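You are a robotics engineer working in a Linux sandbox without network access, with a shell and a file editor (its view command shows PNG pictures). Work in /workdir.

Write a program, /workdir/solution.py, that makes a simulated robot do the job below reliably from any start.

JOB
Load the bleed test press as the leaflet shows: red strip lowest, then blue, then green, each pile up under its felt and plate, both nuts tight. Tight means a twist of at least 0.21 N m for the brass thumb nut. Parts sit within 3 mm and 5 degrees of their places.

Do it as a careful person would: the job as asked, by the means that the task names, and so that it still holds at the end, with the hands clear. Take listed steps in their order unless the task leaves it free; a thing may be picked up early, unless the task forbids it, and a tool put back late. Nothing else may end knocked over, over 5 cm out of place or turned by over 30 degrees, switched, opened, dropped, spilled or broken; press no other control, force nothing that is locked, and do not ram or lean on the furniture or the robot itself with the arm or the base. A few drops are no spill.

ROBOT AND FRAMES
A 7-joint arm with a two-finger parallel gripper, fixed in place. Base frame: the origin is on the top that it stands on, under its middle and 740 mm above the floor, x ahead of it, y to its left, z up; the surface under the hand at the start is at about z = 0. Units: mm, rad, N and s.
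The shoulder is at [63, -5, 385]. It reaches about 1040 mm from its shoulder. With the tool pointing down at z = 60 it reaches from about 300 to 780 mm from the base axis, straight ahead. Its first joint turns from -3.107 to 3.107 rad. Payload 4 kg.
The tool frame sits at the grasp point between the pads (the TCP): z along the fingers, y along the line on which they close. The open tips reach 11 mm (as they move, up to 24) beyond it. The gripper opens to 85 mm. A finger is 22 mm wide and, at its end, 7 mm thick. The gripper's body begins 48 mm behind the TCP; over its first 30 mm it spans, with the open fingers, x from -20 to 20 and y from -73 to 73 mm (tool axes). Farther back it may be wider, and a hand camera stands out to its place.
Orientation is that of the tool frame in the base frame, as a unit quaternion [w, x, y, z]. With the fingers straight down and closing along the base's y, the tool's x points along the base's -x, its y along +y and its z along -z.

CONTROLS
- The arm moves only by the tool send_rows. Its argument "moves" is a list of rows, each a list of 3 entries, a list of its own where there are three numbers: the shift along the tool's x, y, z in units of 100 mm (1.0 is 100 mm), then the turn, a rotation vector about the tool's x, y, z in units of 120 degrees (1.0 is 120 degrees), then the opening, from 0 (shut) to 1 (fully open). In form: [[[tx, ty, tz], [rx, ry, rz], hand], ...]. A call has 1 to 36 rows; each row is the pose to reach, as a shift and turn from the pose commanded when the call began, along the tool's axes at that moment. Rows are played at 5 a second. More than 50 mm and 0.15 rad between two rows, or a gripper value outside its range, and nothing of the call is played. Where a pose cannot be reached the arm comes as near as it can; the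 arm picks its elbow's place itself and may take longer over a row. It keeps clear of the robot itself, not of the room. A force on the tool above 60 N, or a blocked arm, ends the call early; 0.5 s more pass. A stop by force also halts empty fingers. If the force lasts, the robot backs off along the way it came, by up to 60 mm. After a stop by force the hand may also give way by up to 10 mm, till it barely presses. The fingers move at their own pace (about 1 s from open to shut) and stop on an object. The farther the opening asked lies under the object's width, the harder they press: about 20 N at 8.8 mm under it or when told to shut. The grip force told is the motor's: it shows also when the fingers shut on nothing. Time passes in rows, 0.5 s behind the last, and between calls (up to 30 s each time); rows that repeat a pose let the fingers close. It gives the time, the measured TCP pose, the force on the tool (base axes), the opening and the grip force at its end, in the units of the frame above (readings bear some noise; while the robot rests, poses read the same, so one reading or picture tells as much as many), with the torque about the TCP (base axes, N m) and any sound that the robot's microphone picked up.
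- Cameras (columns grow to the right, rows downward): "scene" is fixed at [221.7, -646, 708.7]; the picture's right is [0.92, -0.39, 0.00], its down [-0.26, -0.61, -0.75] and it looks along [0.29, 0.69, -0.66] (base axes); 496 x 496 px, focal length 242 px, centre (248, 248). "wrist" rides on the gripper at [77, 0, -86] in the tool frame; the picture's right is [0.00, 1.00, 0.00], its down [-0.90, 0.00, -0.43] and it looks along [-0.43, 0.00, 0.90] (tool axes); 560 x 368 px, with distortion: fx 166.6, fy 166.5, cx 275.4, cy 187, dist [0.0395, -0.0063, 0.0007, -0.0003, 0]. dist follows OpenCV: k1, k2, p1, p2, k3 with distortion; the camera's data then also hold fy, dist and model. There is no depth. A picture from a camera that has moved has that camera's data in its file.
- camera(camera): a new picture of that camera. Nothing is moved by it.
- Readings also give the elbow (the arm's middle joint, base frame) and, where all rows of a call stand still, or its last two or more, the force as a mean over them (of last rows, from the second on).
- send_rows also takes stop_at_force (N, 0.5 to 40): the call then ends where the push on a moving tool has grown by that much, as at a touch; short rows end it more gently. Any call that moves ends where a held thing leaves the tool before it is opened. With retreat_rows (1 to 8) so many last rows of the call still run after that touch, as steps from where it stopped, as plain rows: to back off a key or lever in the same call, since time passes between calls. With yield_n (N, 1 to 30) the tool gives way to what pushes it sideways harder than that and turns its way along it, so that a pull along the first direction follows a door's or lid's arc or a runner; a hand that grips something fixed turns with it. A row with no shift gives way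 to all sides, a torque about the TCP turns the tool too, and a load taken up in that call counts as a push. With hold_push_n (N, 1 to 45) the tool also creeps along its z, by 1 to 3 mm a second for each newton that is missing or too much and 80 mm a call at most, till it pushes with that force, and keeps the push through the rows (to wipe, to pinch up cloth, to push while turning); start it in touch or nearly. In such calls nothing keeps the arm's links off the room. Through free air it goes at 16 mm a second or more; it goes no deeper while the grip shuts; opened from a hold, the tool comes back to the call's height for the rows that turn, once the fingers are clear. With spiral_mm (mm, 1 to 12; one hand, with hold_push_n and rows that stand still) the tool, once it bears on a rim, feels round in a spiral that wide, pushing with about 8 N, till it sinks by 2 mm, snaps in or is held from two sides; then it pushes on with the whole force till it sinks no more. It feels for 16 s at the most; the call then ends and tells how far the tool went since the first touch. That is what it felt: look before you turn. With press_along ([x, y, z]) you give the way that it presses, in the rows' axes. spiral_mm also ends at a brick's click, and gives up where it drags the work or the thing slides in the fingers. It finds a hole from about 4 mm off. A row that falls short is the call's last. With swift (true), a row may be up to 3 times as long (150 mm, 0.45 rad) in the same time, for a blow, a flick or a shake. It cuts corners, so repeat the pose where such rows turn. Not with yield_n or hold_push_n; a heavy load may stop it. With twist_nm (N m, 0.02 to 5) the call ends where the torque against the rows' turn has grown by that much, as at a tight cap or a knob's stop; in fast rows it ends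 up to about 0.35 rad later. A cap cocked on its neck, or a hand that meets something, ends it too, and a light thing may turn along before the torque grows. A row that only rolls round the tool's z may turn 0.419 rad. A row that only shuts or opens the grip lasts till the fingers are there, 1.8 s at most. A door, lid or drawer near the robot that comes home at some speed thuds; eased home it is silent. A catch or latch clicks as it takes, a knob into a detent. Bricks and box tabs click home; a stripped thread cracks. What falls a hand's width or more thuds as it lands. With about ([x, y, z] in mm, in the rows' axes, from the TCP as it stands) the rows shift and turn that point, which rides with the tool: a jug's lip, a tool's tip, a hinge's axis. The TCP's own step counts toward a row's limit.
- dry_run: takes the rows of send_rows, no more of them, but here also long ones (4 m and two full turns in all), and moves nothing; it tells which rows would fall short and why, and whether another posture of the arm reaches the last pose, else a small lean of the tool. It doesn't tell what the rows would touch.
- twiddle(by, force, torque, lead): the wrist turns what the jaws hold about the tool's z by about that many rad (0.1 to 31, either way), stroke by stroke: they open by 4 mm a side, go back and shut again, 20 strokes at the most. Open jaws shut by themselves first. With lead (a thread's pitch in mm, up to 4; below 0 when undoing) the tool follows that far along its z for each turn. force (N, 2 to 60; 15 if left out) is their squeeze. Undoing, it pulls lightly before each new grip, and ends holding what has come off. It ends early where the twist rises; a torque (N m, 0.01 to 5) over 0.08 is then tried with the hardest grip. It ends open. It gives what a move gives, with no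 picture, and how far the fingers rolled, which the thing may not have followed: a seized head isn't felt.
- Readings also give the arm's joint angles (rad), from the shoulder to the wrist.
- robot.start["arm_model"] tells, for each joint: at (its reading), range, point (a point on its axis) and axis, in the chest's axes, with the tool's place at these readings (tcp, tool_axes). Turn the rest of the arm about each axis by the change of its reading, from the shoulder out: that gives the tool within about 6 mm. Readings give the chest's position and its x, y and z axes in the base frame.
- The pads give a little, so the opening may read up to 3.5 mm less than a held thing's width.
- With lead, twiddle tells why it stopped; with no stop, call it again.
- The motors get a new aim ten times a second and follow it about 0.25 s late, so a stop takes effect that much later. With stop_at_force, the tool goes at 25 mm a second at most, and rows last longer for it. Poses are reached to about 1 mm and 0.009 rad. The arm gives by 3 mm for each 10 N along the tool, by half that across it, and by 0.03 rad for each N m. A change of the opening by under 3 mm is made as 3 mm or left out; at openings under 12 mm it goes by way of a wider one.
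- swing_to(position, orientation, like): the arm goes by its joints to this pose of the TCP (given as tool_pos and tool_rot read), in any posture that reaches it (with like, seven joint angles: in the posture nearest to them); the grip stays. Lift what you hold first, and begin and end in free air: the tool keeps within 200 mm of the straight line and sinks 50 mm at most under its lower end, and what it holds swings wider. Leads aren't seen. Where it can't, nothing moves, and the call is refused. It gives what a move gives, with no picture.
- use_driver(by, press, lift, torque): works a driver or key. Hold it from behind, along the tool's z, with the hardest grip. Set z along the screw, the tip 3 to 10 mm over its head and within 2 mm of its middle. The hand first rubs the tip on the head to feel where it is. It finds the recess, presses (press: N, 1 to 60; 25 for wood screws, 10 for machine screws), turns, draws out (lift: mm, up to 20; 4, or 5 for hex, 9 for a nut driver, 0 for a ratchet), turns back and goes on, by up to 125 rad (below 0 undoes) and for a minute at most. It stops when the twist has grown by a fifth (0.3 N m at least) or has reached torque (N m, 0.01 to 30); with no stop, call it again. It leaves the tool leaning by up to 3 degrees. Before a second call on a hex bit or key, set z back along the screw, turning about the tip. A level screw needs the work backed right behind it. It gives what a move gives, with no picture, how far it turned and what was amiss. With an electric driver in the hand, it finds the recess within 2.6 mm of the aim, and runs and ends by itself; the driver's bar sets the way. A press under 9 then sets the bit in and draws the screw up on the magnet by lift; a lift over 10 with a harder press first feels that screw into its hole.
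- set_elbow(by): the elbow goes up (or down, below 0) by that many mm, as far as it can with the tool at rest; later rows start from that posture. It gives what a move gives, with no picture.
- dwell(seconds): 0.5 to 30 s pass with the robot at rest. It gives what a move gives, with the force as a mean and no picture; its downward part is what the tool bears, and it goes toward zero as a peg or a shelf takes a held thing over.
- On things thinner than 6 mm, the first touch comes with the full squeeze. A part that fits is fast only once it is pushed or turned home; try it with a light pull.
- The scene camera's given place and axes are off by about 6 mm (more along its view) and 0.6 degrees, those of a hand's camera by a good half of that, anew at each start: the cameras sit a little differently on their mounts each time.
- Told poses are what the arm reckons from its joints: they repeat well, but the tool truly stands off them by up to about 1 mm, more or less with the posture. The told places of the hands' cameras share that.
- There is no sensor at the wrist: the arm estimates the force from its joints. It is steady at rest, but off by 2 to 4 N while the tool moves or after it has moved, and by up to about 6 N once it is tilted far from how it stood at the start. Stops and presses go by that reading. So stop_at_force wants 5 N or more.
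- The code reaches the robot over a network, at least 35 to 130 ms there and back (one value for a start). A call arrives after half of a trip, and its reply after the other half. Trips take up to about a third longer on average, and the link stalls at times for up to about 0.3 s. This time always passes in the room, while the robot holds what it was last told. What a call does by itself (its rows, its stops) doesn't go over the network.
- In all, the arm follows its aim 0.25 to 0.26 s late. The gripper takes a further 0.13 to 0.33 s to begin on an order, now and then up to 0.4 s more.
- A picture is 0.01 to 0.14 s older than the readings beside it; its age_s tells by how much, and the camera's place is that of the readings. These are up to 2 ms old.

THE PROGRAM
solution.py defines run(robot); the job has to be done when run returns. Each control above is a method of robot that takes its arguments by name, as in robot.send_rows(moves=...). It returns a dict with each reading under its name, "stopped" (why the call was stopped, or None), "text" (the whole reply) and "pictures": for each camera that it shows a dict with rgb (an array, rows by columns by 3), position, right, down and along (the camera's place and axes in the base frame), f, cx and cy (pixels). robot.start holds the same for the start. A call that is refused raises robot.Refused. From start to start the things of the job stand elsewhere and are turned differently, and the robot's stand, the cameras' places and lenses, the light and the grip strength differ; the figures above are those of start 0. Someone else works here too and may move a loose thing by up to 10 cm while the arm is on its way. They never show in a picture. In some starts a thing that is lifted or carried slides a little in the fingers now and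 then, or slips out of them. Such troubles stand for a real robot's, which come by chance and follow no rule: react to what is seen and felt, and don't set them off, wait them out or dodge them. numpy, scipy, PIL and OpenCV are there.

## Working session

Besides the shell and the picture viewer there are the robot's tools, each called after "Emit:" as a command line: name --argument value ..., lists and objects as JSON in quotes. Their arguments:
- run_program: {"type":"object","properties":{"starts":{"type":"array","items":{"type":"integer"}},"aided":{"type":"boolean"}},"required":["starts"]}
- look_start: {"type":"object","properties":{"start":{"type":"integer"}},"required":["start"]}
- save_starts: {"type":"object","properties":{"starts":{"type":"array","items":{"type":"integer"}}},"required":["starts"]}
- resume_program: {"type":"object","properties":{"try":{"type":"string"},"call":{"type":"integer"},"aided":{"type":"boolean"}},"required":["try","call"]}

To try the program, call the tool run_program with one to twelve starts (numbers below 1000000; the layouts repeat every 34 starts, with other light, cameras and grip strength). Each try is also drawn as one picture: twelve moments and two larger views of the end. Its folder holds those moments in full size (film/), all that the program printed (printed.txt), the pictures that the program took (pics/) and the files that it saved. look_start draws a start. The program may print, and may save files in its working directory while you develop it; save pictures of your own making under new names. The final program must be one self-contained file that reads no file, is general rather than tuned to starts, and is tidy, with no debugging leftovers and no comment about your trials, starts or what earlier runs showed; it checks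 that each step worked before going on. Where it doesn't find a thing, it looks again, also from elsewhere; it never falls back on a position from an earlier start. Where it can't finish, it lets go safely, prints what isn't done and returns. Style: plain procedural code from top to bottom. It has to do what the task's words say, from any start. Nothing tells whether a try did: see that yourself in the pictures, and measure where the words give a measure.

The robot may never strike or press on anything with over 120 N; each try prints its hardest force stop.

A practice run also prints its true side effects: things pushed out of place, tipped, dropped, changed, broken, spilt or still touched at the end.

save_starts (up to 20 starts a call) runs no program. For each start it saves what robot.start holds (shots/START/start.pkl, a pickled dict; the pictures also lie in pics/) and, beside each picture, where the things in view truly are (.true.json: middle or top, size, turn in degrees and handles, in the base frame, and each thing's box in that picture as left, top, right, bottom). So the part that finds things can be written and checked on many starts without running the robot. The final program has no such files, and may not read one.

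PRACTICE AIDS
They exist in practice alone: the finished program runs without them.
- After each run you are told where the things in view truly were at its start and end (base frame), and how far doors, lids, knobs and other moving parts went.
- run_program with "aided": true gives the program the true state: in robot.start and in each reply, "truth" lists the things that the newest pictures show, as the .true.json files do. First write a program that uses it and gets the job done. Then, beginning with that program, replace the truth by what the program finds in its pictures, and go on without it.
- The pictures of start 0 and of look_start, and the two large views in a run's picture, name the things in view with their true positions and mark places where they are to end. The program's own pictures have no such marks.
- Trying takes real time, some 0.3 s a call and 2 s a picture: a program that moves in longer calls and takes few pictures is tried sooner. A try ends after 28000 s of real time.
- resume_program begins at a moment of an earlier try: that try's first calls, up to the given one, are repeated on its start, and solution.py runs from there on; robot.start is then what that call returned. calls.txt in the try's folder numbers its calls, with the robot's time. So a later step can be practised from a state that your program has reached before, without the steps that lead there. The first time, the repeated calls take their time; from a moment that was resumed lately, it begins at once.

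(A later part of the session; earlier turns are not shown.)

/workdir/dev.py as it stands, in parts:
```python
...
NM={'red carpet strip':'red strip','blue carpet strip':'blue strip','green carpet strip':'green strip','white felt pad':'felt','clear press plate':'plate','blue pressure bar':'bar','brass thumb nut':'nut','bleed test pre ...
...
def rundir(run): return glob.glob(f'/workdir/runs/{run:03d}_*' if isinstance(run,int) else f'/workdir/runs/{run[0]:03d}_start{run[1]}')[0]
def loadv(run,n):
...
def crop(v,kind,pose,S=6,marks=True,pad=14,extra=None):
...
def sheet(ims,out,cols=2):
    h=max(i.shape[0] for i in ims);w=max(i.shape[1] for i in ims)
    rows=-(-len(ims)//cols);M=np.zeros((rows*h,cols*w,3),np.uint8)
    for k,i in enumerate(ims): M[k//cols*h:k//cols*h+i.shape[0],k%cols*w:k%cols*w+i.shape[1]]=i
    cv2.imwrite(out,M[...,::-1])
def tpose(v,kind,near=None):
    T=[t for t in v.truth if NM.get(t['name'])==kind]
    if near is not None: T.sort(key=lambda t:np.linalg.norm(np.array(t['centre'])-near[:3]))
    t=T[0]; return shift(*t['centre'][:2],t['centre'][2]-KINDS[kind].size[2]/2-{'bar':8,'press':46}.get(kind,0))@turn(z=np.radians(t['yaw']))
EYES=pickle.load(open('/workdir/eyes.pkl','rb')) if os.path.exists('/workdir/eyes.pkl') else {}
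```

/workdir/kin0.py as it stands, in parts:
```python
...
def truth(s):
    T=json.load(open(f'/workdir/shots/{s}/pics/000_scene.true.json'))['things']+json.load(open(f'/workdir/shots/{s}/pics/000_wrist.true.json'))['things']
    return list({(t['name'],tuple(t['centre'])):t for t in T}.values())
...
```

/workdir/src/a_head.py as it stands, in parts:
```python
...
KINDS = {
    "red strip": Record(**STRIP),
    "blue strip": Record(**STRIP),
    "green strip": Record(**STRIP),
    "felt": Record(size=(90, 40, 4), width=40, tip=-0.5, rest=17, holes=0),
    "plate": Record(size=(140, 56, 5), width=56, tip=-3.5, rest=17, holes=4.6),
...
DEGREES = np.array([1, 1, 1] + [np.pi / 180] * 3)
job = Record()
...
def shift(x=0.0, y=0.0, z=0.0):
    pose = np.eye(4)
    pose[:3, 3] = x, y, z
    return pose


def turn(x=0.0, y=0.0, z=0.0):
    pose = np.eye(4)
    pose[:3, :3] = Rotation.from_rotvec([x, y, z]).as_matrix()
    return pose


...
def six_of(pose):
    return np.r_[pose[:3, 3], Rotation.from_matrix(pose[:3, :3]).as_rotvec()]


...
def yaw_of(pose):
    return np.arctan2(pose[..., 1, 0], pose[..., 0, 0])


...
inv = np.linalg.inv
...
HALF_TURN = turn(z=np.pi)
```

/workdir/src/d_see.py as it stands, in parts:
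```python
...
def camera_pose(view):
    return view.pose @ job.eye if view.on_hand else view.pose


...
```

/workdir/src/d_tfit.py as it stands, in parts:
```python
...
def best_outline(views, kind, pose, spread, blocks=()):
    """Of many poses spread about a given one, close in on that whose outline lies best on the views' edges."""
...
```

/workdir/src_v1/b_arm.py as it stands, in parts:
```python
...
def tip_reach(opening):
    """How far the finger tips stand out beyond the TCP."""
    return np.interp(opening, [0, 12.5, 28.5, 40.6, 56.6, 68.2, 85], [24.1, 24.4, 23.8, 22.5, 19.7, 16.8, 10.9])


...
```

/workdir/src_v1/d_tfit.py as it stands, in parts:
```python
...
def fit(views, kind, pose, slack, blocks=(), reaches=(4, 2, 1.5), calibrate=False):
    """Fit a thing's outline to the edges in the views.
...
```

View /workdir/pics/a.png

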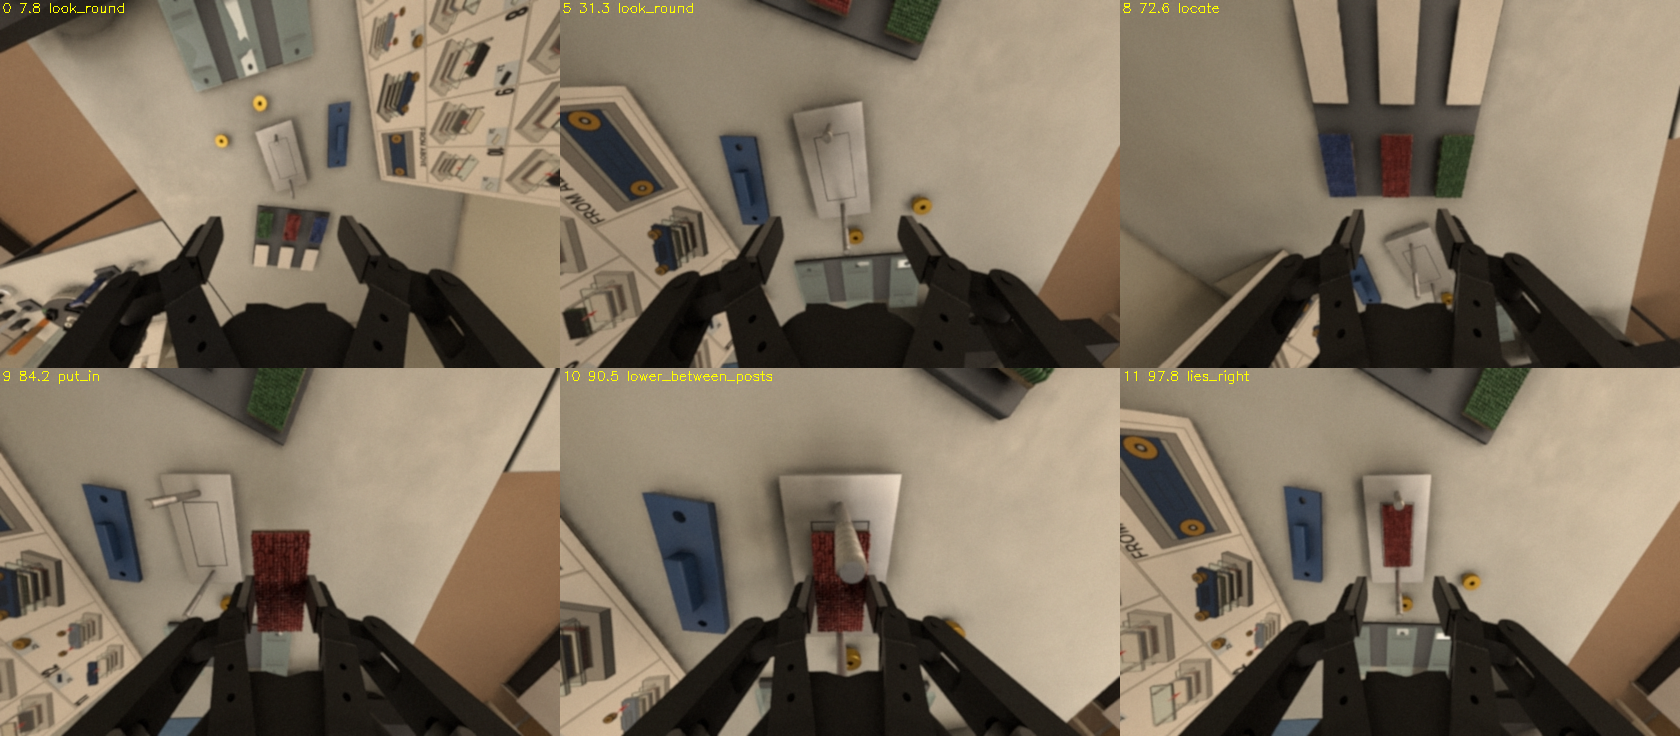

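```bash
cd /workdir && sed -i 's/^FINGER = (.*)  #/FINGER = (9.8, -9.5, 42.3, 50.4, 9.4)  #/' src/a_head.py && python3 t7.py >/dev/null; grep -n "PLAN nut" runs/017_start2/printed.txt | head -1; awk '/PLAN nut/{f=1} f' runs/017_start2/printed.txt | grep -v "check_press\|spot" | cut -c1-170 | sed 's/\[[^]]*\] (/(/' | head -90
```

```text
122: 423.0 PLAN nut cost 0 lean -0 side 0 at (347.7 129.1 0.0 y0.0 t0.0)
 423.0 PLAN nut cost 0 lean -0 side 0 at (347.7 129.1 0.0 y0.0 t0.0)
 427.9   fit locate nut v 50 (345.9 126.9 0.0 y0.0 t0.0) share 1.00 e 0.37 err[-0.1 -0.1 z0.0 y0.0] tilt 0
 436.4 PICK nut True op 27.2 grip 27.9
 438.6   fit measure_hold nut v 51 (488.7 148.1 130.0 y-0.1 t0.1) share 0.85 e 0.43 err[-0.3 -1.0 z0.0 y0.0] tilt 0
 438.6   hold change [ 0.6 -0.8 -0.1 -0.  -0.1  0. ] nominal err[-0.9 -0.2 z0.1 y0.0] tilt 0 op 27.2
 449.4   STOP stopped in row 11: the force on the tool changed by as much as was ask (488.2 249.9 125.7 y0.0 t0.0) F [-0.4, -0.1, 1.2] T -0.11 op 27.2 
 451.9 PUT nut True
 472.4 NUT (58.0, 2.9, 0.4) {} 2.91 False (487.9 249.7 125.9 y112.8 t0.3)
 480.4 NUT (58.0, 2.9, 0.4) {} 2.90 False (488.1 249.3 124.3 y112.8 t0.2)
 488.6 NUT (58.0, 2.9, 0.4) {} 2.90 False (487.6 249.1 124.0 y113.4 t0.5)
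 496.6 NUT (58.0, 2.9, 0.4) {} 2.91 False (488.1 249.2 123.4 y113.8 t0.3)
 505.3 NUT (58.0, 2.9, 0.4) {} 2.91 False (488.5 249.4 122.6 y113.3 t0.2)
 513.5 NUT (58.0, 2.9, 0.4) {} 2.90 False (488.5 249.2 122.6 y112.8 t0.2)
 521.7 NUT (58.0, 2.9, 0.4) {} 2.91 False (489.0 249.0 121.7 y113.3 t0.2)
 530.1 NUT (58.0, 2.9, 0.4) {} 2.91 False (488.4 249.0 121.6 y113.8 t0.3)
 538.3 NUT (58.0, 2.9, 0.4) {} 2.91 False (488.6 249.0 120.9 y113.9 t0.4)
 546.6 NUT (58.0, 2.9, 0.4) {} 2.90 False (488.3 249.0 120.0 y114.0 t0.1)
 555.3 NUT (58.0, 2.9, 0.4) {} 2.91 False (488.3 248.9 119.5 y113.5 t0.4)
 555.3 PLAN nut cost 2 lean -0 side 0 at (301.7 237.1 0.0 y0.0 t0.0)
 565.2   fit locate nut v 54 (300.7 237.1 0.0 y0.0 t0.0) share 1.00 e 0.36 err[-0.3 -0.9 z0.0 y0.0] tilt 0
 574.6 PICK nut True op 27.9 grip 31.8
 578.0   fit measure_hold nut v 55 (371.0 148.7 130.0 y-0.2 t0.2) share 0.80 e 0.48 err[-1.0 -0.3 z-1.0 y0.0] tilt 1
 578.0   hold change [-1.2 -0.8 -0.1 -0.  -0.1  0. ] nominal err[0.2 0.5 z-0.9 y0.0] tilt 1 op 27.9
 586.0   STOP stopped in row 10: the force on the tool changed by as much as was ask (372.9 249.9 139.0 y-0.1 t0.4) F [0.9, 0.1, 0.9] T -0.31 op 27.9 
 588.4   fit measure_hold nut v 56 (372.5 149.5 131.1 y-0.1 t0.3) share 0.80 e 0.48 err[-1.5 -0.4 z-1.9 y0.0] tilt 0
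 588.4   hold change [-0.1  0.  -0.1 -0.  -0.1 -0. ] nominal err[-1.3 -0.5 z-1.9 y0.0] tilt 0 op 27.9
 600.0   STOP stopped in row 12: the force on the tool changed by as much as was ask (372.2 249.6 125.5 y0.3 t0.1) F [-3.2, 1.3, 1.4] T -0.21 op 27.9 
 603.3 PUT nut True
 622.2 NUT (-58.0, 2.9, 0.4) {} 2.90 False (371.7 249.6 125.5 y121.8 t0.4)
 630.7 NUT (-58.0, 2.9, 0.4) {} 2.91 False (371.9 248.9 125.0 y121.7 t0.1)
 638.5 NUT (-58.0, 2.9, 0.4) {} 2.91 False (372.6 249.2 124.3 y122.1 t0.1)
 648.6 NUT (-58.0, 2.9, 0.4) {} 2.91 False (371.8 249.4 123.9 y121.8 t0.3)
 656.4 NUT (-58.0, 2.9, 0.4) {} 2.90 False (372.0 248.9 123.5 y122.3 t0.3)
 664.1 NUT (-58.0, 2.9, 0.4) {} 2.90 False (372.3 249.6 123.0 y122.5 t0.3)
 673.3 NUT (-58.0, 2.9, 0.4) {} 2.91 False (371.4 249.3 122.2 y121.6 t0.3)
 681.8 NUT (-58.0, 2.9, 0.4) {} 2.91 False (372.2 249.1 120.7 y121.4 t0.3)
 689.3 NUT (-58.0, 2.9, 0.4) {} 2.91 False (371.9 249.4 120.2 y121.8 t0.3)
 697.7 NUT (-58.0, 2.9, 0.4) {} 2.90 False (372.3 248.6 120.2 y121.6 t0.3)
 705.4 NUT (-58.0, 2.9, 0.4) {} 2.90 False (372.1 249.0 119.1 y122.0 t0.3)
 729.2 NUT (-58.0, 2.9, 0.15) {'twist_nm': 0.15} 2.90 False (371.6 248.8 118.4 y121.7 t0.4)
 740.1 NUT (-58.0, 2.9, 0.15) {'twist_nm': 0.15} 2.90 False (371.8 248.7 119.5 y121.3 t0.4)
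 744.4   STOP stopped in row 8: the torque grew by the amount asked; the commanded p (372.4 249.2 119.5 y67.6 t0.2) F [2.9, 1.7, 1.2] T -0.1 op 27.9 
 747.3 NUT (-58.0, 2.9, 0.15) {'twist_nm': 0.15} 0.94 True (372.0 248.9 118.2 y121.3 t0.0)
 758.8   STOP stopped in row 9: the force on the tool changed by as much as was aske (488.2 249.0 125.2 y113.3 t0.1) F [1.0, 0.2, 2.4] T -0.04 op 40.0 
 763.8   STOP stopped in row 7: the torque grew by the amount asked; the commanded p (488.5 249.7 120.4 y60.9 t0.0) F [-0.1, 1.7, 2.4] T 0.01 op 27.6 
 765.6 NUT (58.0, 2.9, 0.15) {'twist_nm': 0.15} 0.91 True (488.4 249.3 119.9 y113.6 t0.3)
 790.6 NUT (58.0, 1.2, 0.04) {'twist_nm': 0.26} 1.20 False (488.2 249.3 118.8 y113.3 t0.3)
 801.3 NUT (58.0, 1.2, 0.04) {'twist_nm': 0.26} 1.19 False (489.1 249.1 118.4 y113.0 t0.2)
 816.8 NUT (58.0, 1.2, 0.04) {'twist_nm': 0.26} 1.20 False (487.9 248.7 118.6 y113.0 t0.2)
 828.9 NUT (58.0, 1.2, 0.04) {'twist_nm': 0.26} 1.20 False (488.0 249.8 119.1 y113.1 t0.3)
 834.5   STOP stopped in row 13: the torque grew by the amount asked; the commanded  (488.4 249.9 119.1 y85.2 t0.4) F [0.2, 2.8, 1.2] T -0.26 op 27.9 
 836.5 NUT (58.0, 1.2, 0.04) {'twist_nm': 0.26} 0.49 True (488.3 249.8 119.2 y113.5 t0.4)
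 840.0   STOP stopped in row 4: the torque grew by the amount asked; the commanded p (488.4 249.8 119.6 y107.2 t0.4) F [0.6, 0.5, 2.7] T -0.21 op 27.9 
 842.3 NUT (58.0, 1.2, 0.04) {'twist_nm': 0.26} 0.11 True (488.2 248.8 118.5 y113.3 t0.3)
 858.5   STOP stopped in row 3: the torque grew by the amount asked; the commanded p (372.8 249.5 119.1 y119.5 t0.0) F [-0.5, 2.1, 2.5] T -0.33 op 26.8 
 860.1 NUT (-58.0, 1.2, 0.04) {'twist_nm': 0.26} 0.03 True (372.6 249.7 119.1 y122.0 t0.1)
 863.0   STOP stopped in row 3: the torque grew by the amount asked; the commanded p (372.7 249.6 119.0 y119.3 t0.2) F [0.2, 1.9, 0.5] T -0.28 op 27.2 
 864.5 NUT (-58.0, 1.2, 0.04) {'twist_nm': 0.26} 0.04 True (372.6 249.9 119.1 y122.2 t0.1)
 880.8   STOP stopped in row 3: the torque grew by the amount asked; the commanded p (488.4 249.9 119.5 y111.0 t0.2) F [0.7, 0.3, 1.6] T -0.26 op 27.6 
 882.4 NUT (58.0, 1.2, 0.04) {'twist_nm': 0.26} 0.04 True (488.3 249.9 119.5 y113.4 t0.1)
 886.3   STOP stopped in row 6: the torque grew by the amount asked; the commanded p (488.4 249.9 119.4 y103.4 t0.1) F [0.2, -1.3, 2.2] T -0.21 op 27.2 
 887.9 NUT (58.0, 1.2, 0.04) {'twist_nm': 0.26} 0.17 True (488.1 250.3 119.5 y113.4 t0.1)
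The press is loaded and both nuts are tight.
```

```bash
cd /workdir && grep -h "hold change\|left the tool" runs/017_start{9,18,6}/printed.txt | awk '{print}' | grep -v "hold change \[ *-\?[01]\.[0-9]* *-\?[01]\.[0-9]* *-\?0\.[0-9]* .*tilt [01] " | cut -c1-170; tail -30 runs/017_start18/calls.txt | cut -c1-150 | head -12
```

```text
 126.2   hold change [-1.   0.8 -0.1  0.  -0.1  0. ] nominal err[1.1 -0.2 z-0.4 y0.5] tilt 3 op 40.0
 132.2   hold change [ 0.2  0.3 -0.1  0.  -0.   0.1] nominal err[-0.2 1.4 z-0.5 y-0.1] tilt 3 op 40.0
 228.7   hold change [-2.1  1.2 -0.   0.   0.   0.4] nominal err[1.2 0.1 z-1.0 y-0.5] tilt 9 op 40.0
 234.1   hold change [-0.  -0.1  0.1  0.  -0.  -0.5] nominal err[-0.4 1.1 z-0.9 y0.4] tilt 9 op 40.0
 398.8   hold change [ 0. -0.  0. -0. -0. -0.] nominal err[1.5 0.9 z7.5 y0.0] tilt 4 op 55.9
 410.6   hold change [ 0. -0.  0. -0. -0. -0.] nominal err[1.4 0.8 z6.8 y0.2] tilt 2 op 55.9
 526.6   hold change [-2.9  1.2  0.   0.  -0.  -0.1] nominal err[1.3 -0.1 z0.5 y0.1] tilt 0 op 55.9
 537.2   hold change [ 2.3 -0.3  0.1 -0.   0.2  0.3] nominal err[-1.7 1.1 z0.5 y0.4] tilt 0 op 55.9
 109.6   hold change [ 2.1 -0.1  0.  -0.  -0.  -0.3] nominal err[1.2 -0.4 z3.7 y-0.5] tilt 0 op 40.0
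 364.9   STOP stopped in row 7: the held thing left the tool; the commanded pose is  (275.2 54.9 147.6 y37.8 t8.0) F [-1.4, 1.8, -1.0] T -0.14 op 46.0 
 416.1   STOP the held thing left the tool; the commanded pose is now the measured o (342.9 61.1 155.3 y39.1 t8.1) F [-1.7, 0.8, -0.8] T -0.2 op 46.0 
 497.8   hold change [ 0. -0.  0. -0.  0. -0.] nominal err[-3.5 -0.6 z1.9 y0.5] tilt 13 op 56.0
 500.1   STOP stopped in row 1: the held thing left the tool; the commanded pose is  (446.8 163.3 145.3 y44.3 t4.4) F [-1.7, 0.3, -1.9] T 0.2 op 46.4 
332 635.8 s camera
333 640.8 s swing_to
334 640.8 s camera
335 648.0 s swing_to
336 648.0 s camera
337 650.7 s swing_to
338 650.8 s camera
339 653.0 s swing_to
340 653.1 s camera
341 656.3 s swing_to
342 656.4 s camera
343 656.5 s camera
```

```bash
cd /workdir && for s in 2 9; do awk '/PLAN nut/{f=1} f' runs/017_start$s/printed.txt | grep  "check_press\|0.26}" | cut -c1-130 | sed 's/\[[^]]*\] (/(/' | tail -16; echo; done; python3 - <<'E'
from dev import *
for s in (2,9):
    N=len(glob.glob(rundir((17,s))+'/v*.pkl'))
    for n in range(N-7,N):
        v=loadv((17,s),n); print(s,n,v.t,[(t['centre'],t['yaw']) for t in v.truth if 'nut' in t['name'] or t['name']=='bleed test press'])
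print(v.truth[0])
E
```

```text
 607.3   fit check_press press v 58 (429.9 249.7 -0.1 y-0.2 t0.0) share 0.50 e 0.22 err[-0.1 -0.3 z-0.1 y-0.2] tilt 0
 712.4   fit check_press press v 59 (429.0 250.2 -0.1 y-0.2 t0.0) share 0.50 e 0.22 err[-1.0 0.2 z-0.1 y-0.2] tilt 0
 754.3   fit check_press press v 60 (430.4 249.2 0.1 y0.1 t0.0) share 1.00 e 0.06 err[0.4 -0.8 z0.1 y0.1] tilt 0
 772.4   fit check_press press v 61 (430.4 249.3 0.1 y0.0 t0.0) share 1.00 e 0.05 err[0.4 -0.7 z0.1 y0.0] tilt 0
 790.6 NUT (58.0, 1.2, 0.04) {'twist_nm': 0.26} 1.20 False (488.2 249.3 118.8 y113.3 t0.3)
 801.3 NUT (58.0, 1.2, 0.04) {'twist_nm': 0.26} 1.19 False (489.1 249.1 118.4 y113.0 t0.2)
 816.8 NUT (58.0, 1.2, 0.04) {'twist_nm': 0.26} 1.20 False (487.9 248.7 118.6 y113.0 t0.2)
 828.9 NUT (58.0, 1.2, 0.04) {'twist_nm': 0.26} 1.20 False (488.0 249.8 119.1 y113.1 t0.3)
 836.5 NUT (58.0, 1.2, 0.04) {'twist_nm': 0.26} 0.49 True (488.3 249.8 119.2 y113.5 t0.4)
 842.3 NUT (58.0, 1.2, 0.04) {'twist_nm': 0.26} 0.11 True (488.2 248.8 118.5 y113.3 t0.3)
 850.8   fit check_press press v 62 (429.6 249.5 -0.1 y-0.1 t0.0) share 0.50 e 0.29 err[-0.4 -0.5 z-0.1 y-0.1] tilt 0
 860.1 NUT (-58.0, 1.2, 0.04) {'twist_nm': 0.26} 0.03 True (372.6 249.7 119.1 y122.0 t0.1)
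 864.5 NUT (-58.0, 1.2, 0.04) {'twist_nm': 0.26} 0.04 True (372.6 249.9 119.1 y122.2 t0.1)
 871.4   fit check_press press v 63 (430.4 249.5 0.1 y0.1 t0.0) share 1.00 e 0.05 err[0.4 -0.5 z0.1 y0.1] tilt 0
 882.4 NUT (58.0, 1.2, 0.04) {'twist_nm': 0.26} 0.04 True (488.3 249.9 119.5 y113.4 t0.1)
 887.9 NUT (58.0, 1.2, 0.04) {'twist_nm': 0.26} 0.17 True (488.1 250.3 119.5 y113.4 t0.1)

 802.7   fit check_press press v 75 (430.6 152.3 -0.1 y0.4 t0.0) share 0.50 e 0.23 err[0.6 2.3 z-0.1 y0.4] tilt 0
 911.6   fit check_press press v 76 (430.6 152.4 -0.1 y0.3 t0.0) share 0.50 e 0.24 err[0.6 2.4 z-0.1 y0.3] tilt 0
 940.4   fit check_press press v 77 (430.9 151.8 0.1 y0.4 t0.0) share 1.00 e 0.05 err[0.9 1.8 z0.1 y0.4] tilt 0
 970.6   fit check_press press v 78 (431.3 151.9 0.0 y0.4 t0.0) share 1.00 e 0.06 err[1.3 1.9 z0.0 y0.4] tilt 0
 991.1 NUT (58.0, 1.2, 0.04) {'twist_nm': 0.26} 1.20 False (489.5 151.9 118.2 y102.5 t0.3)
1002.5 NUT (58.0, 1.2, 0.04) {'twist_nm': 0.26} 1.20 False (488.8 151.9 118.3 y102.3 t0.4)
1015.9 NUT (58.0, 1.2, 0.04) {'twist_nm': 0.26} 1.19 False (490.0 152.3 119.2 y102.3 t0.2)
1022.4 NUT (58.0, 1.2, 0.04) {'twist_nm': 0.26} 0.12 True (489.6 152.1 119.3 y102.7 t0.3)
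1027.4 NUT (58.0, 1.2, 0.04) {'twist_nm': 0.26} 0.04 True (489.3 152.3 119.3 y102.9 t0.5)
1034.6   fit check_press press v 79 (430.8 152.4 -0.1 y0.4 t0.0) share 0.50 e 0.21 err[0.8 2.4 z-0.1 y0.4] tilt 0
1057.2 NUT (-58.0, 1.2, 0.04) {'twist_nm': 0.26} 1.20 False (373.3 151.5 118.3 y109.1 t0.3)
1065.9 NUT (-58.0, 1.2, 0.04) {'twist_nm': 0.26} 0.38 True (372.6 151.0 119.2 y108.7 t0.3)
1073.5 NUT (-58.0, 1.2, 0.04) {'twist_nm': 0.26} 0.21 True (373.3 152.1 118.7 y108.8 t0.3)
1080.7   fit check_press press v 80 (431.0 151.6 0.1 y0.5 t0.0) share 1.00 e 0.07 err[1.0 1.6 z0.1 y0.5] tilt 0
1095.5 NUT (58.0, 1.2, 0.04) {'twist_nm': 0.26} 0.24 True (489.1 151.6 118.7 y102.4 t0.2)
1105.5 NUT (58.0, 1.2, 0.04) {'twist_nm': 0.26} 0.29 True (488.8 151.8 119.0 y102.5 t0.1)

2 57 603.3 [([372.0, 250.0, 103.0], 117.0), ([488.0, 250.0, 97.0], 108.0), ([430.0, 250.0, 55.0], 0.0)]
2 58 607.3 [([372.0, 250.0, 103.0], 117.0), ([488.0, 250.0, 97.0], 108.0), ([430.0, 250.0, 55.0], 0.0)]
2 59 712.4 [([372.0, 250.0, 97.0], 87.0), ([488.0, 250.0, 97.0], 108.0), ([430.0, 250.0, 55.0], 0.0)]
2 60 754.3 [([488.0, 250.0, 97.0], 108.0), ([430.0, 250.0, 55.0], 0.0)]
2 61 772.4 [([488.0, 250.0, 97.0], 55.0), ([430.0, 250.0, 55.0], 0.0)]
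2 62 850.8 [([372.0, 250.0, 96.0], 75.0), ([488.0, 250.0, 96.0], 106.0), ([430.0, 250.0, 55.0], 0.0)]
2 63 871.4 [([488.0, 250.0, 96.0], 106.0), ([430.0, 250.0, 55.0], 0.0)]
9 74 799.4 [([372.0, 150.0, 103.0], -30.0), ([488.0, 150.0, 97.0], -120.0), ([430.0, 150.0, 55.0], 0.0)]
9 75 802.7 [([372.0, 150.0, 103.0], -30.0), ([488.0, 150.0, 97.0], -120.0), ([430.0, 150.0, 55.0], 0.0)]
9 76 911.6 [([372.0, 150.0, 97.0], -54.0), ([488.0, 150.0, 97.0], -120.0), ([430.0, 150.0, 55.0], 0.0)]
9 77 940.4 [([372.0, 150.0, 96.0], 135.0), ([488.0, 150.0, 97.0], -120.0), ([430.0, 150.0, 55.0], 0.0)]
9 78 970.6 [([372.0, 150.0, 96.0], 135.0), ([488.0, 150.0, 96.0], 55.0), ([430.0, 150.0, 55.0], 0.0)]
9 79 1034.6 [([372.0, 150.0, 96.0], 135.0), ([488.0, 150.0, 96.0], -155.0), ([430.0, 150.0, 55.0], 0.0)]
9 80 1080.7 [([372.0, 150.0, 96.0], 73.0), ([488.0, 151.0, 96.0], -153.0), ([430.0, 150.0, 55.0], 0.0)]
{'name': 'red carpet strip', 'centre': [429.0, 149.0, 24.0], 'size': [90.0, 40.0, 11.0], 'yaw': -1.0, 'tilt': 0, 'foot_top_z': [18.0, 29.0]}
```

```bash
cd /workdir && cat > t8.py <<'E'
from dev import *
# in-hand fits
def held(v):
    T=[t for t in v.truth if t['name'] in NM and NM[t['name']]!='press']
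    return min(T,key=lambda t:np.linalg.norm(np.array(t['centre'])-job.tool[:3,3]))
ims=[]
for run in ((15,0),(17,2),(17,9),(17,18),(17,6)):
    for n in range(len(glob.glob(rundir(run)+'/v*.pkl'))):
        v=loadv(run,n)
        if v.by[0]!='put_in': continue
        job.eye=EYES[rundir(run)]
        t=held(v); kind=NM[t['name']]; spec=KINDS[kind]
        c=np.array(t['centre'])-[0,0,{'bar':8}.get(kind,0)]
        tip=job.tool@shift(z=tip_reach(spec.width))
        old={'felt':-0.5,'plate':-3.5,'bar':12,'nut':7}.get(kind,2)
        lean=np.arcsin(job.tool[:3,2]@job.press[:3,0])
        yaw=yaw_of(job.press) if kind!='nut' else yaw_of(job.tool)
        pose=shift(*tip[:2,3],tip[2,3]-old-10*abs(np.sin(lean)))@turn(z=yaw)
        if kind=='plate' and abs((inv(pose)@np.r_[c,1])[0])>8: pose=pose@shift(15*round((inv(pose)@np.r_[c,1])[0]/15))
        if (inv(pose)@camera_pose(v))[0,3]<0: pose=pose@HALF_TURN
        t0=time.time()
        p=best_outline([v],kind,pose,(5,0,4,0,6,0))
        r=fit([v],kind,p,(3,0.4,3,0,4,0.4))
        ch=six_of(inv(pose)@r.pose)/DEGREES
        e=lambda P:pose[:3,:3].T@((P@shift(z=spec.size[2]/2))[:3,3]-c)
        r2=fit([v],kind,pose@shift(ch[0]),(3,0.4,0.2,0,0.2,0.4),reaches=(2.5,1.5))
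        print(run,n,'%-11s'%kind,'lean %3.0f'%np.degrees(lean),'ch',ch[[0,1,2,4,5]].round(1),'tilt',t['tilt'],'err',e(r.pose).round(1),'%.2f'%r.share,'| tight',e(r2.pose).round(1),'%.2f'%r2.share,'%.1fs'%(time.time()-t0))
        if t['tilt']>1 or abs(ch[4])>2 or abs(ch[2])>1.5: ims.append(crop(v,kind,r.pose,3,pad=8))
sheet(ims[:12],'pics/a.png',6)
E
python3 t8.py
```

```text
(15, 0) 9 red strip   lean   0 ch [-0.2  0.1  1.9 -1.5  0.3] tilt 0 err [1.  0.7 0.8] 0.91 | tight [ 0.2  0.5 -1. ] 0.64 0.1s
(15, 0) 13 felt        lean  -0 ch [-0.9 -0.1 -0.1 -1.1 -0. ] tilt 1 err [-1.5  0.  -0.2] 0.88 | tight [-1.6  0.1 -0.3] 0.88 0.1s
(15, 0) 17 plate       lean   0 ch [ 0.5  0.1 -3.1  3.  -0.3] tilt 0 err [ 0.1 -0.2 -2.4] 0.82 | tight [ 0.6 -0.4  0.7] 0.76 0.2s
(15, 0) 20 blue strip  lean  -0 ch [-1.8  0.  -0.2 -2.1  0.1] tilt 0 err [-2.  -0.1  0.7] 0.81 | tight [-2.2 -0.1  0.9] 0.31 0.1s
(15, 0) 24 blue strip  lean   0 ch [-2.8  0.2  0.5 -2.3  0.2] tilt 0 err [-2.   0.2 -0.3] 0.62 | tight [-0.3  0.1 -0.7] 0.73 0.2s
(15, 0) 28 blue strip  lean  -0 ch [-1.8  0.  -0.2 -2.6 -0.5] tilt 0 err [-1.2 -0.2  0.8] 0.86 | tight [ 0.4 -0.2  0.8] 0.85 0.2s
(15, 0) 32 felt        lean  -0 ch [-0.4  0.1 -0.6 -1.1 -0.1] tilt 0 err [-1.9 -0.2 -0.7] 1.00 | tight [-1.9 -0.3 -0.3] 0.62 0.1s
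(15, 0) 36 plate       lean   0 ch [ 0.3  0.2 -2.3  2.5  0.1] tilt 0 err [ 0.4  0.4 -2. ] 0.69 | tight [0.7 0.1 0.3] 0.81 0.3s
(15, 0) 37 plate       lean   0 ch [ 0.2  0.3 -2.   2.6 -0. ] tilt 0 err [-0.8  0.4 -2. ] 0.86 | tight [-0.7 -0.3 -0. ] 0.71 0.2s
(15, 0) 40 green strip lean   0 ch [ 0.5  0.1  1.3 -1.6 -0.2] tilt 1 err [0.9 0.2 1.9] 0.80 | tight [0.3 0.  0.6] 0.67 0.1s
(15, 0) 44 felt        lean   4 ch [-1.4  0.2 -0.8 -0.8 -0.2] tilt 1 err [-1.7  0.5 -0.8] 1.00 | tight [-1.6  0.5 -0.2] 0.88 0.1s
(15, 0) 48 felt        lean   0 ch [ 0.4  0.3 -2.  -1.1  0. ] tilt 1 err [-1.9 -0.5 -1.1] 0.88 | tight [-1.6 -0.7  0.8] 0.38 0.1s
(15, 0) 52 plate       lean  -8 ch [-0.7  0.  -3.4  3.7  0.1] tilt 0 err [-2.  -0.7 -4. ] 0.74 | tight [-1.6 -0.8 -0.5] 0.39 0.1s
(15, 0) 55 bar         lean  -0 ch [-0.1  0.  -0.6  0.3  0.1] tilt 0 err [-0.7 -0.  -1.4] 0.72 | tight [-0.6  0.  -0.9] 0.72 0.1s
(15, 0) 58 nut         lean  -0 ch [4.6 0.2 5.4 9.9 0. ] tilt 0 err [ 5.4 -0.3  4.8] 0.50 | tight [ 5.1 -0.5 -0.5] 0.50 0.1s
(15, 0) 62 nut         lean   0 ch [7.5 0.1 7.6 6.  0. ] tilt 0 err [ 7.4 -0.1  7.6] 0.50 | tight [ 4.9 -0.2  0. ] 0.50 0.1s
(17, 2) 9 red strip   lean   0 ch [ 0.7  0.1  1.3 -1.3  0. ] tilt 0 err [ 1.3 -0.4  1.8] 1.00 | tight [ 0.7 -0.4  0.5] 0.91 0.1s
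(17, 2) 13 felt        lean   0 ch [-2.2 -0.1 -1.3 -0.7 -0.2] tilt 1 err [-1.5 -0.1 -1.5] 0.75 | tight [-1.2  0.  -0.4] 0.50 0.1s
(17, 2) 17 plate       lean   0 ch [ 1.5 -0.2 -1.3  2.2  0. ] tilt 0 err [ 1.2 -0.4 -2.1] 0.73 | tight [ 1.3 -0.6 -0.7] 0.65 0.1s
(17, 2) 26 blue strip  lean   0 ch [-0.8  0.2  0.  -2.5 -0.2] tilt 0 err [-0.6 -0.3  0.9] 0.75 | tight [ 1.  -0.3  0.7] 0.91 0.1s
(17, 2) 30 felt        lean  -0 ch [-2.4  0.1 -1.4  0.3 -0.1] tilt 0 err [-1.5 -0.  -1.9] 0.78 | tight [-0.9  0.  -0.8] 0.57 0.2s
(17, 2) 34 plate       lean  -0 ch [ 0.  -0.1 -1.4  2.2  0.1] tilt 0 err [ 0.5  0.  -1.6] 0.79 | tight [ 0.6 -0.2 -0.2] 0.79 0.1s
(17, 2) 37 green strip lean  -0 ch [ 3.3  0.1  0.6 -0.7 -0. ] tilt 0 err [0.7 0.1 1.8] 1.00 | tight [0.4 0.1 1.2] 1.00 0.1s
(17, 2) 41 felt        lean  12 ch [ 1.4 -0.1  5.5 21.3 -0.2] tilt 1 err [0.7 0.2 5.3] 0.75 | tight [-1.1 -0.2 -0.2] 0.75 0.1s
(17, 2) 45 plate       lean -20 ch [-1.1 -0.2 -1.2  0.8 -0.5] tilt 0 err [-1.2 -0.9 -0.7] 0.71 | tight [-0.1 -0.6  0.5] 0.71 0.1s
(17, 2) 48 bar         lean  -0 ch [ 0.2 -0.1 -1.   0.7  0. ] tilt 1 err [-0.1 -0.8 -0.9] 0.78 | tight [-0.  -0.9 -0. ] 0.78 0.2s
(17, 2) 51 nut         lean  -0 ch [5.5 0.2 6.6 8.7 0. ] tilt 0 err [6.5 0.1 6.1] 0.50 | tight [ 5.1 -0.1 -0.4] 0.40 0.1s
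(17, 2) 55 nut         lean  -0 ch [4.4 0.2 5.5 9.7 0. ] tilt 1 err [5.8 0.7 5.2] 0.50 | tight [ 5.2  0.5 -0.3] 0.00 0.1s
(17, 2) 56 nut         lean  -0 ch [ 1.4  0.1  3.1 14.1  0. ] tilt 0 err [3.1 0.4 1.8] 0.25 | tight [-0.3  0.4 -1.2] 0.80 0.1s
(17, 9) 9 red strip   lean  -0 ch [ 0.4  0.2  1.6 -1.5  0.1] tilt 0 err [0.8 0.1 2.1] 0.90 | tight [ 0.1 -0.3  0.6] 0.45 0.1s
(17, 9) 13 felt        lean   4 ch [-2.6 -0.2 -1.2  0.  -0. ] tilt 3 err [-0.9 -0.4 -1.1] 0.86 | tight [-0.6 -0.4 -0.1] 0.75 0.2s
(17, 9) 17 plate       lean  -0 ch [-1.  -0.3 -1.3  1.6  0. ] tilt 0 err [ 0.4  0.  -1.1] 0.90 | tight [0.5 0.2 0.1] 0.70 0.1s
(17, 9) 20 blue strip  lean  -0 ch [-1.5  0.1  2.1 -2.3  0.2] tilt 0 err [-0.7  0.5  1.2] 0.64 | tight [-1.3 -0.2 -0.9] 0.50 0.1s
(17, 9) 24 felt        lean   4 ch [-3.1  0.2  0.7  2.8  0.3] tilt 9 err [-1.9  0.2 -0.1] 0.56 | tight [-1.7  0.2 -0.9] 0.56 0.1s
(17, 9) 28 felt        lean  -0 ch [-1.  -0.1 -1.1  0.5  0.1] tilt 0 err [-0.9  0.2 -0.7] 0.90 | tight [-0.4  0.2  0.2] 0.67 0.1s
(17, 9) 32 plate       lean -12 ch [-2.8 -0.2 -1.6  0.9 -0.4] tilt 0 err [-1.6  0.3 -1. ] 0.75 | tight [-0.8  0.7  0.4] 0.75 0.2s
(17, 9) 33 plate       lean -12 ch [-1.  -0.  -0.7  0.3  0. ] tilt 0 err [ 0.1  0.8 -0.1] 0.83 | tight [0.4 0.9 0.3] 0.83 0.1s
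(17, 9) 36 green strip lean  -0 ch [-1.3  0.4  2.4 -2.6  0.1] tilt 1 err [-0.7  1.   1.1] 0.80 | tight [-1.9 -0.1 -1.5] 0.67 0.1s
(17, 9) 40 felt        lean   8 ch [-2.2 -0.2 -0.7 -0.   0.2] tilt 0 err [-0.9 -0.6 -1.2] 0.88 | tight [-0.8 -0.6 -0.7] 0.88 0.1s
(17, 9) 44 plate       lean -20 ch [-1.4  0.1 -6.5 -4.1 -0.2] tilt 4 err [0.6 1.  0.3] 0.81 | tight [1.3 0.9 6.7] 0.25 0.1s
(17, 9) 45 plate       lean -20 ch [-1.2  0.2 -5.7 -2.2  0.1] tilt 2 err [0.8 1.  0.3] 0.85 | tight [-0.1  1.1  6.2] 0.39 0.1s
(17, 9) 46 plate       lean -20 ch [-1.5  0.1 -5.4  0.3 -0.1] tilt 0 err [0.5 0.7 0.2] 0.73 | tight [1.1 0.9 5.8] 0.29 0.1s
(17, 9) 47 plate       lean -20 ch [-1.5  0.2 -5.5 -0.1  0.5] tilt 1 err [-0.7  0.1 -0.2] 0.77 | tight [-0.3 -0.3  5.4] 0.22 0.1s
(17, 9) 48 plate       lean -20 ch [-1.5  0.2 -5.5  0.1 -0. ] tilt 0 err [0.3 0.1 0.5] 0.77 | tight [0.7 0.1 6.1] 0.29 0.1s
(17, 9) 55 plate       lean -20 ch [-1.2  0.1 -0.1  0.5 -0.1] tilt 0 err [ 0.1 -0.   0.8] 0.83 | tight [ 0.2 -0.   0.9] 0.79 0.1s
(17, 9) 56 plate       lean -20 ch [-1.2  0.1 -0.1  0.6  0.3] tilt 0 err [-0.   0.   0.8] 0.79 | tight [0.1 0.1 0.9] 0.88 0.1s
(17, 9) 59 bar         lean  -0 ch [-1.2  0.   0.2  0.5  0.1] tilt 0 err [-0.3 -0.   0.8] 0.83 | tight [-0.3 -0.1  0.6] 0.83 0.1s
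(17, 9) 62 nut         lean   0 ch [5.5 0.2 6.8 7.8 0. ] tilt 0 err [7.9 0.8 7.3] 0.75 | tight [6.  0.7 0.6] 0.35 0.1s
(17, 9) 73 nut         lean   0 ch [5.8 0.2 7.8 7.2 0. ] tilt 0 err [8.2 0.6 8.5] 0.70 | tight [5.5 0.4 0.7] 0.40 0.1s
(17, 18) 14 red strip   lean   0 ch [ 1.6  0.2 -0.8 -2.  -0. ] tilt 0 err [ 2.  -0.2  3. ] 1.00 | tight [ 1.9 -0.1  3.7] 0.69 0.1s
(17, 18) 18 felt        lean   4 ch [-3.2 -0.2 -2.3  0.6  0.2] tilt 0 err [-1.7 -0.3 -1.9] 1.00 | tight [-1.  -0.2  0.1] 0.83 0.1s
(17, 18) 22 plate       lean   0 ch [-0.5 -0.1  0.4  6.7  0.2] tilt 1 err [ 1.  -0.6  4.6] 0.75 | tight [ 0.9 -0.3  4.3] 0.43 0.2s
(17, 18) 23 plate       lean   0 ch [-0.8 -0.3 -5.6 -1.5 -0.1] tilt 1 err [ 0.4  0.1 -1.7] 0.65 | tight [0.8 0.3 3.8] 0.50 0.1s
(17, 18) 26 blue strip  lean  -0 ch [-0.9  0.2  2.3 -2.8 -0.1] tilt 0 err [0.2 0.2 2.2] 0.94 | tight [-1.  -0.2 -0.3] 0.33 0.1s
(17, 18) 30 felt        lean   4 ch [-3.8 -0.1 -1.3  1.2  0.2] tilt 0 err [-1.5  0.2 -2. ] 0.86 | tight [-1.   0.5 -0.7] 0.83 0.1s
(17, 18) 34 plate       lean   0 ch [-1.3 -0.1  2.8  5.6 -0.2] tilt 1 err [ 1.2 -0.3  3.1] 0.57 | tight [ 1.1 -0.2  0.3] 0.36 0.2s
(17, 18) 37 green strip lean  -0 ch [-2.   0.2  1.7 -3.4 -0.1] tilt 0 err [-1.3 -0.6  1.5] 0.81 | tight [-1.2 -0.4 -0.3] 0.75 0.2s
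(17, 18) 41 felt        lean   8 ch [-2.3 -0.2 -2.7  4.1  0. ] tilt 1 err [-0.5 -0.7 -2.6] 0.94 | tight [ 0.1 -0.8  0.3] 0.62 0.1s
(17, 18) 61 plate       lean   4 ch [ 2.8 -0.3  1.9 -6.7 -0.2] tilt 13 err [-0.6 -0.9  4.5] 0.64 | tight [-0.9 -0.2  2.7] 0.80 0.2s
(17, 6) 10 red strip   lean   0 ch [ 2.1  0.1  4.3 -2.2  0.9] tilt 0 err [ 1.  -0.9  3.8] 1.00 | tight [-0.4 -1.1 -0.5] 0.46 0.1s
(17, 6) 16 felt        lean   4 ch [-0.2  0.1  2.1  0.1 -0.2] tilt 1 err [-0.5 -1.1  0.3] 0.94 | tight [-1.  -1.1 -1.5] 0.56 0.1s
(17, 6) 32 felt        lean   0 ch [-1.2  0.7  2.1 -0.7  0.9] tilt 1 err [-1.5 -1.2  0.9] 0.60 | tight [-2.2 -1.3 -1. ] 0.30 0.2s
(17, 6) 36 felt        lean   0 ch [-1.3 -0.   0.9 -0.1 -0.1] tilt 1 err [-1.3 -1.1  0.6] 0.88 | tight [-1.6 -1.1 -0.2] 0.88 0.1s
```

```bash
cd /workdir && cat > t9.py <<'E'
from dev import *
ims=[]
for run,n,kind in (((17,2),9,'red strip'),((17,2),13,'felt'),((17,2),17,'plate'),((17,2),51,'nut'),((17,9),24,'felt'),((17,18),22,'plate')):
    v=loadv(run,n); job.eye=EYES[rundir(run)]
    P=tpose(v,kind,job.tool[:3,3])
    # centre in the jaws
    L=inv(job.tool)@P; L[1,3]=0; P=job.tool@L
    ims.append(crop(v,kind,P,{'plate':3,'nut':8}.get(kind,4),pad=10))
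sheet(ims,'pics/a.png',3)
E
python3 t9.py
```

```text
(no output)
```

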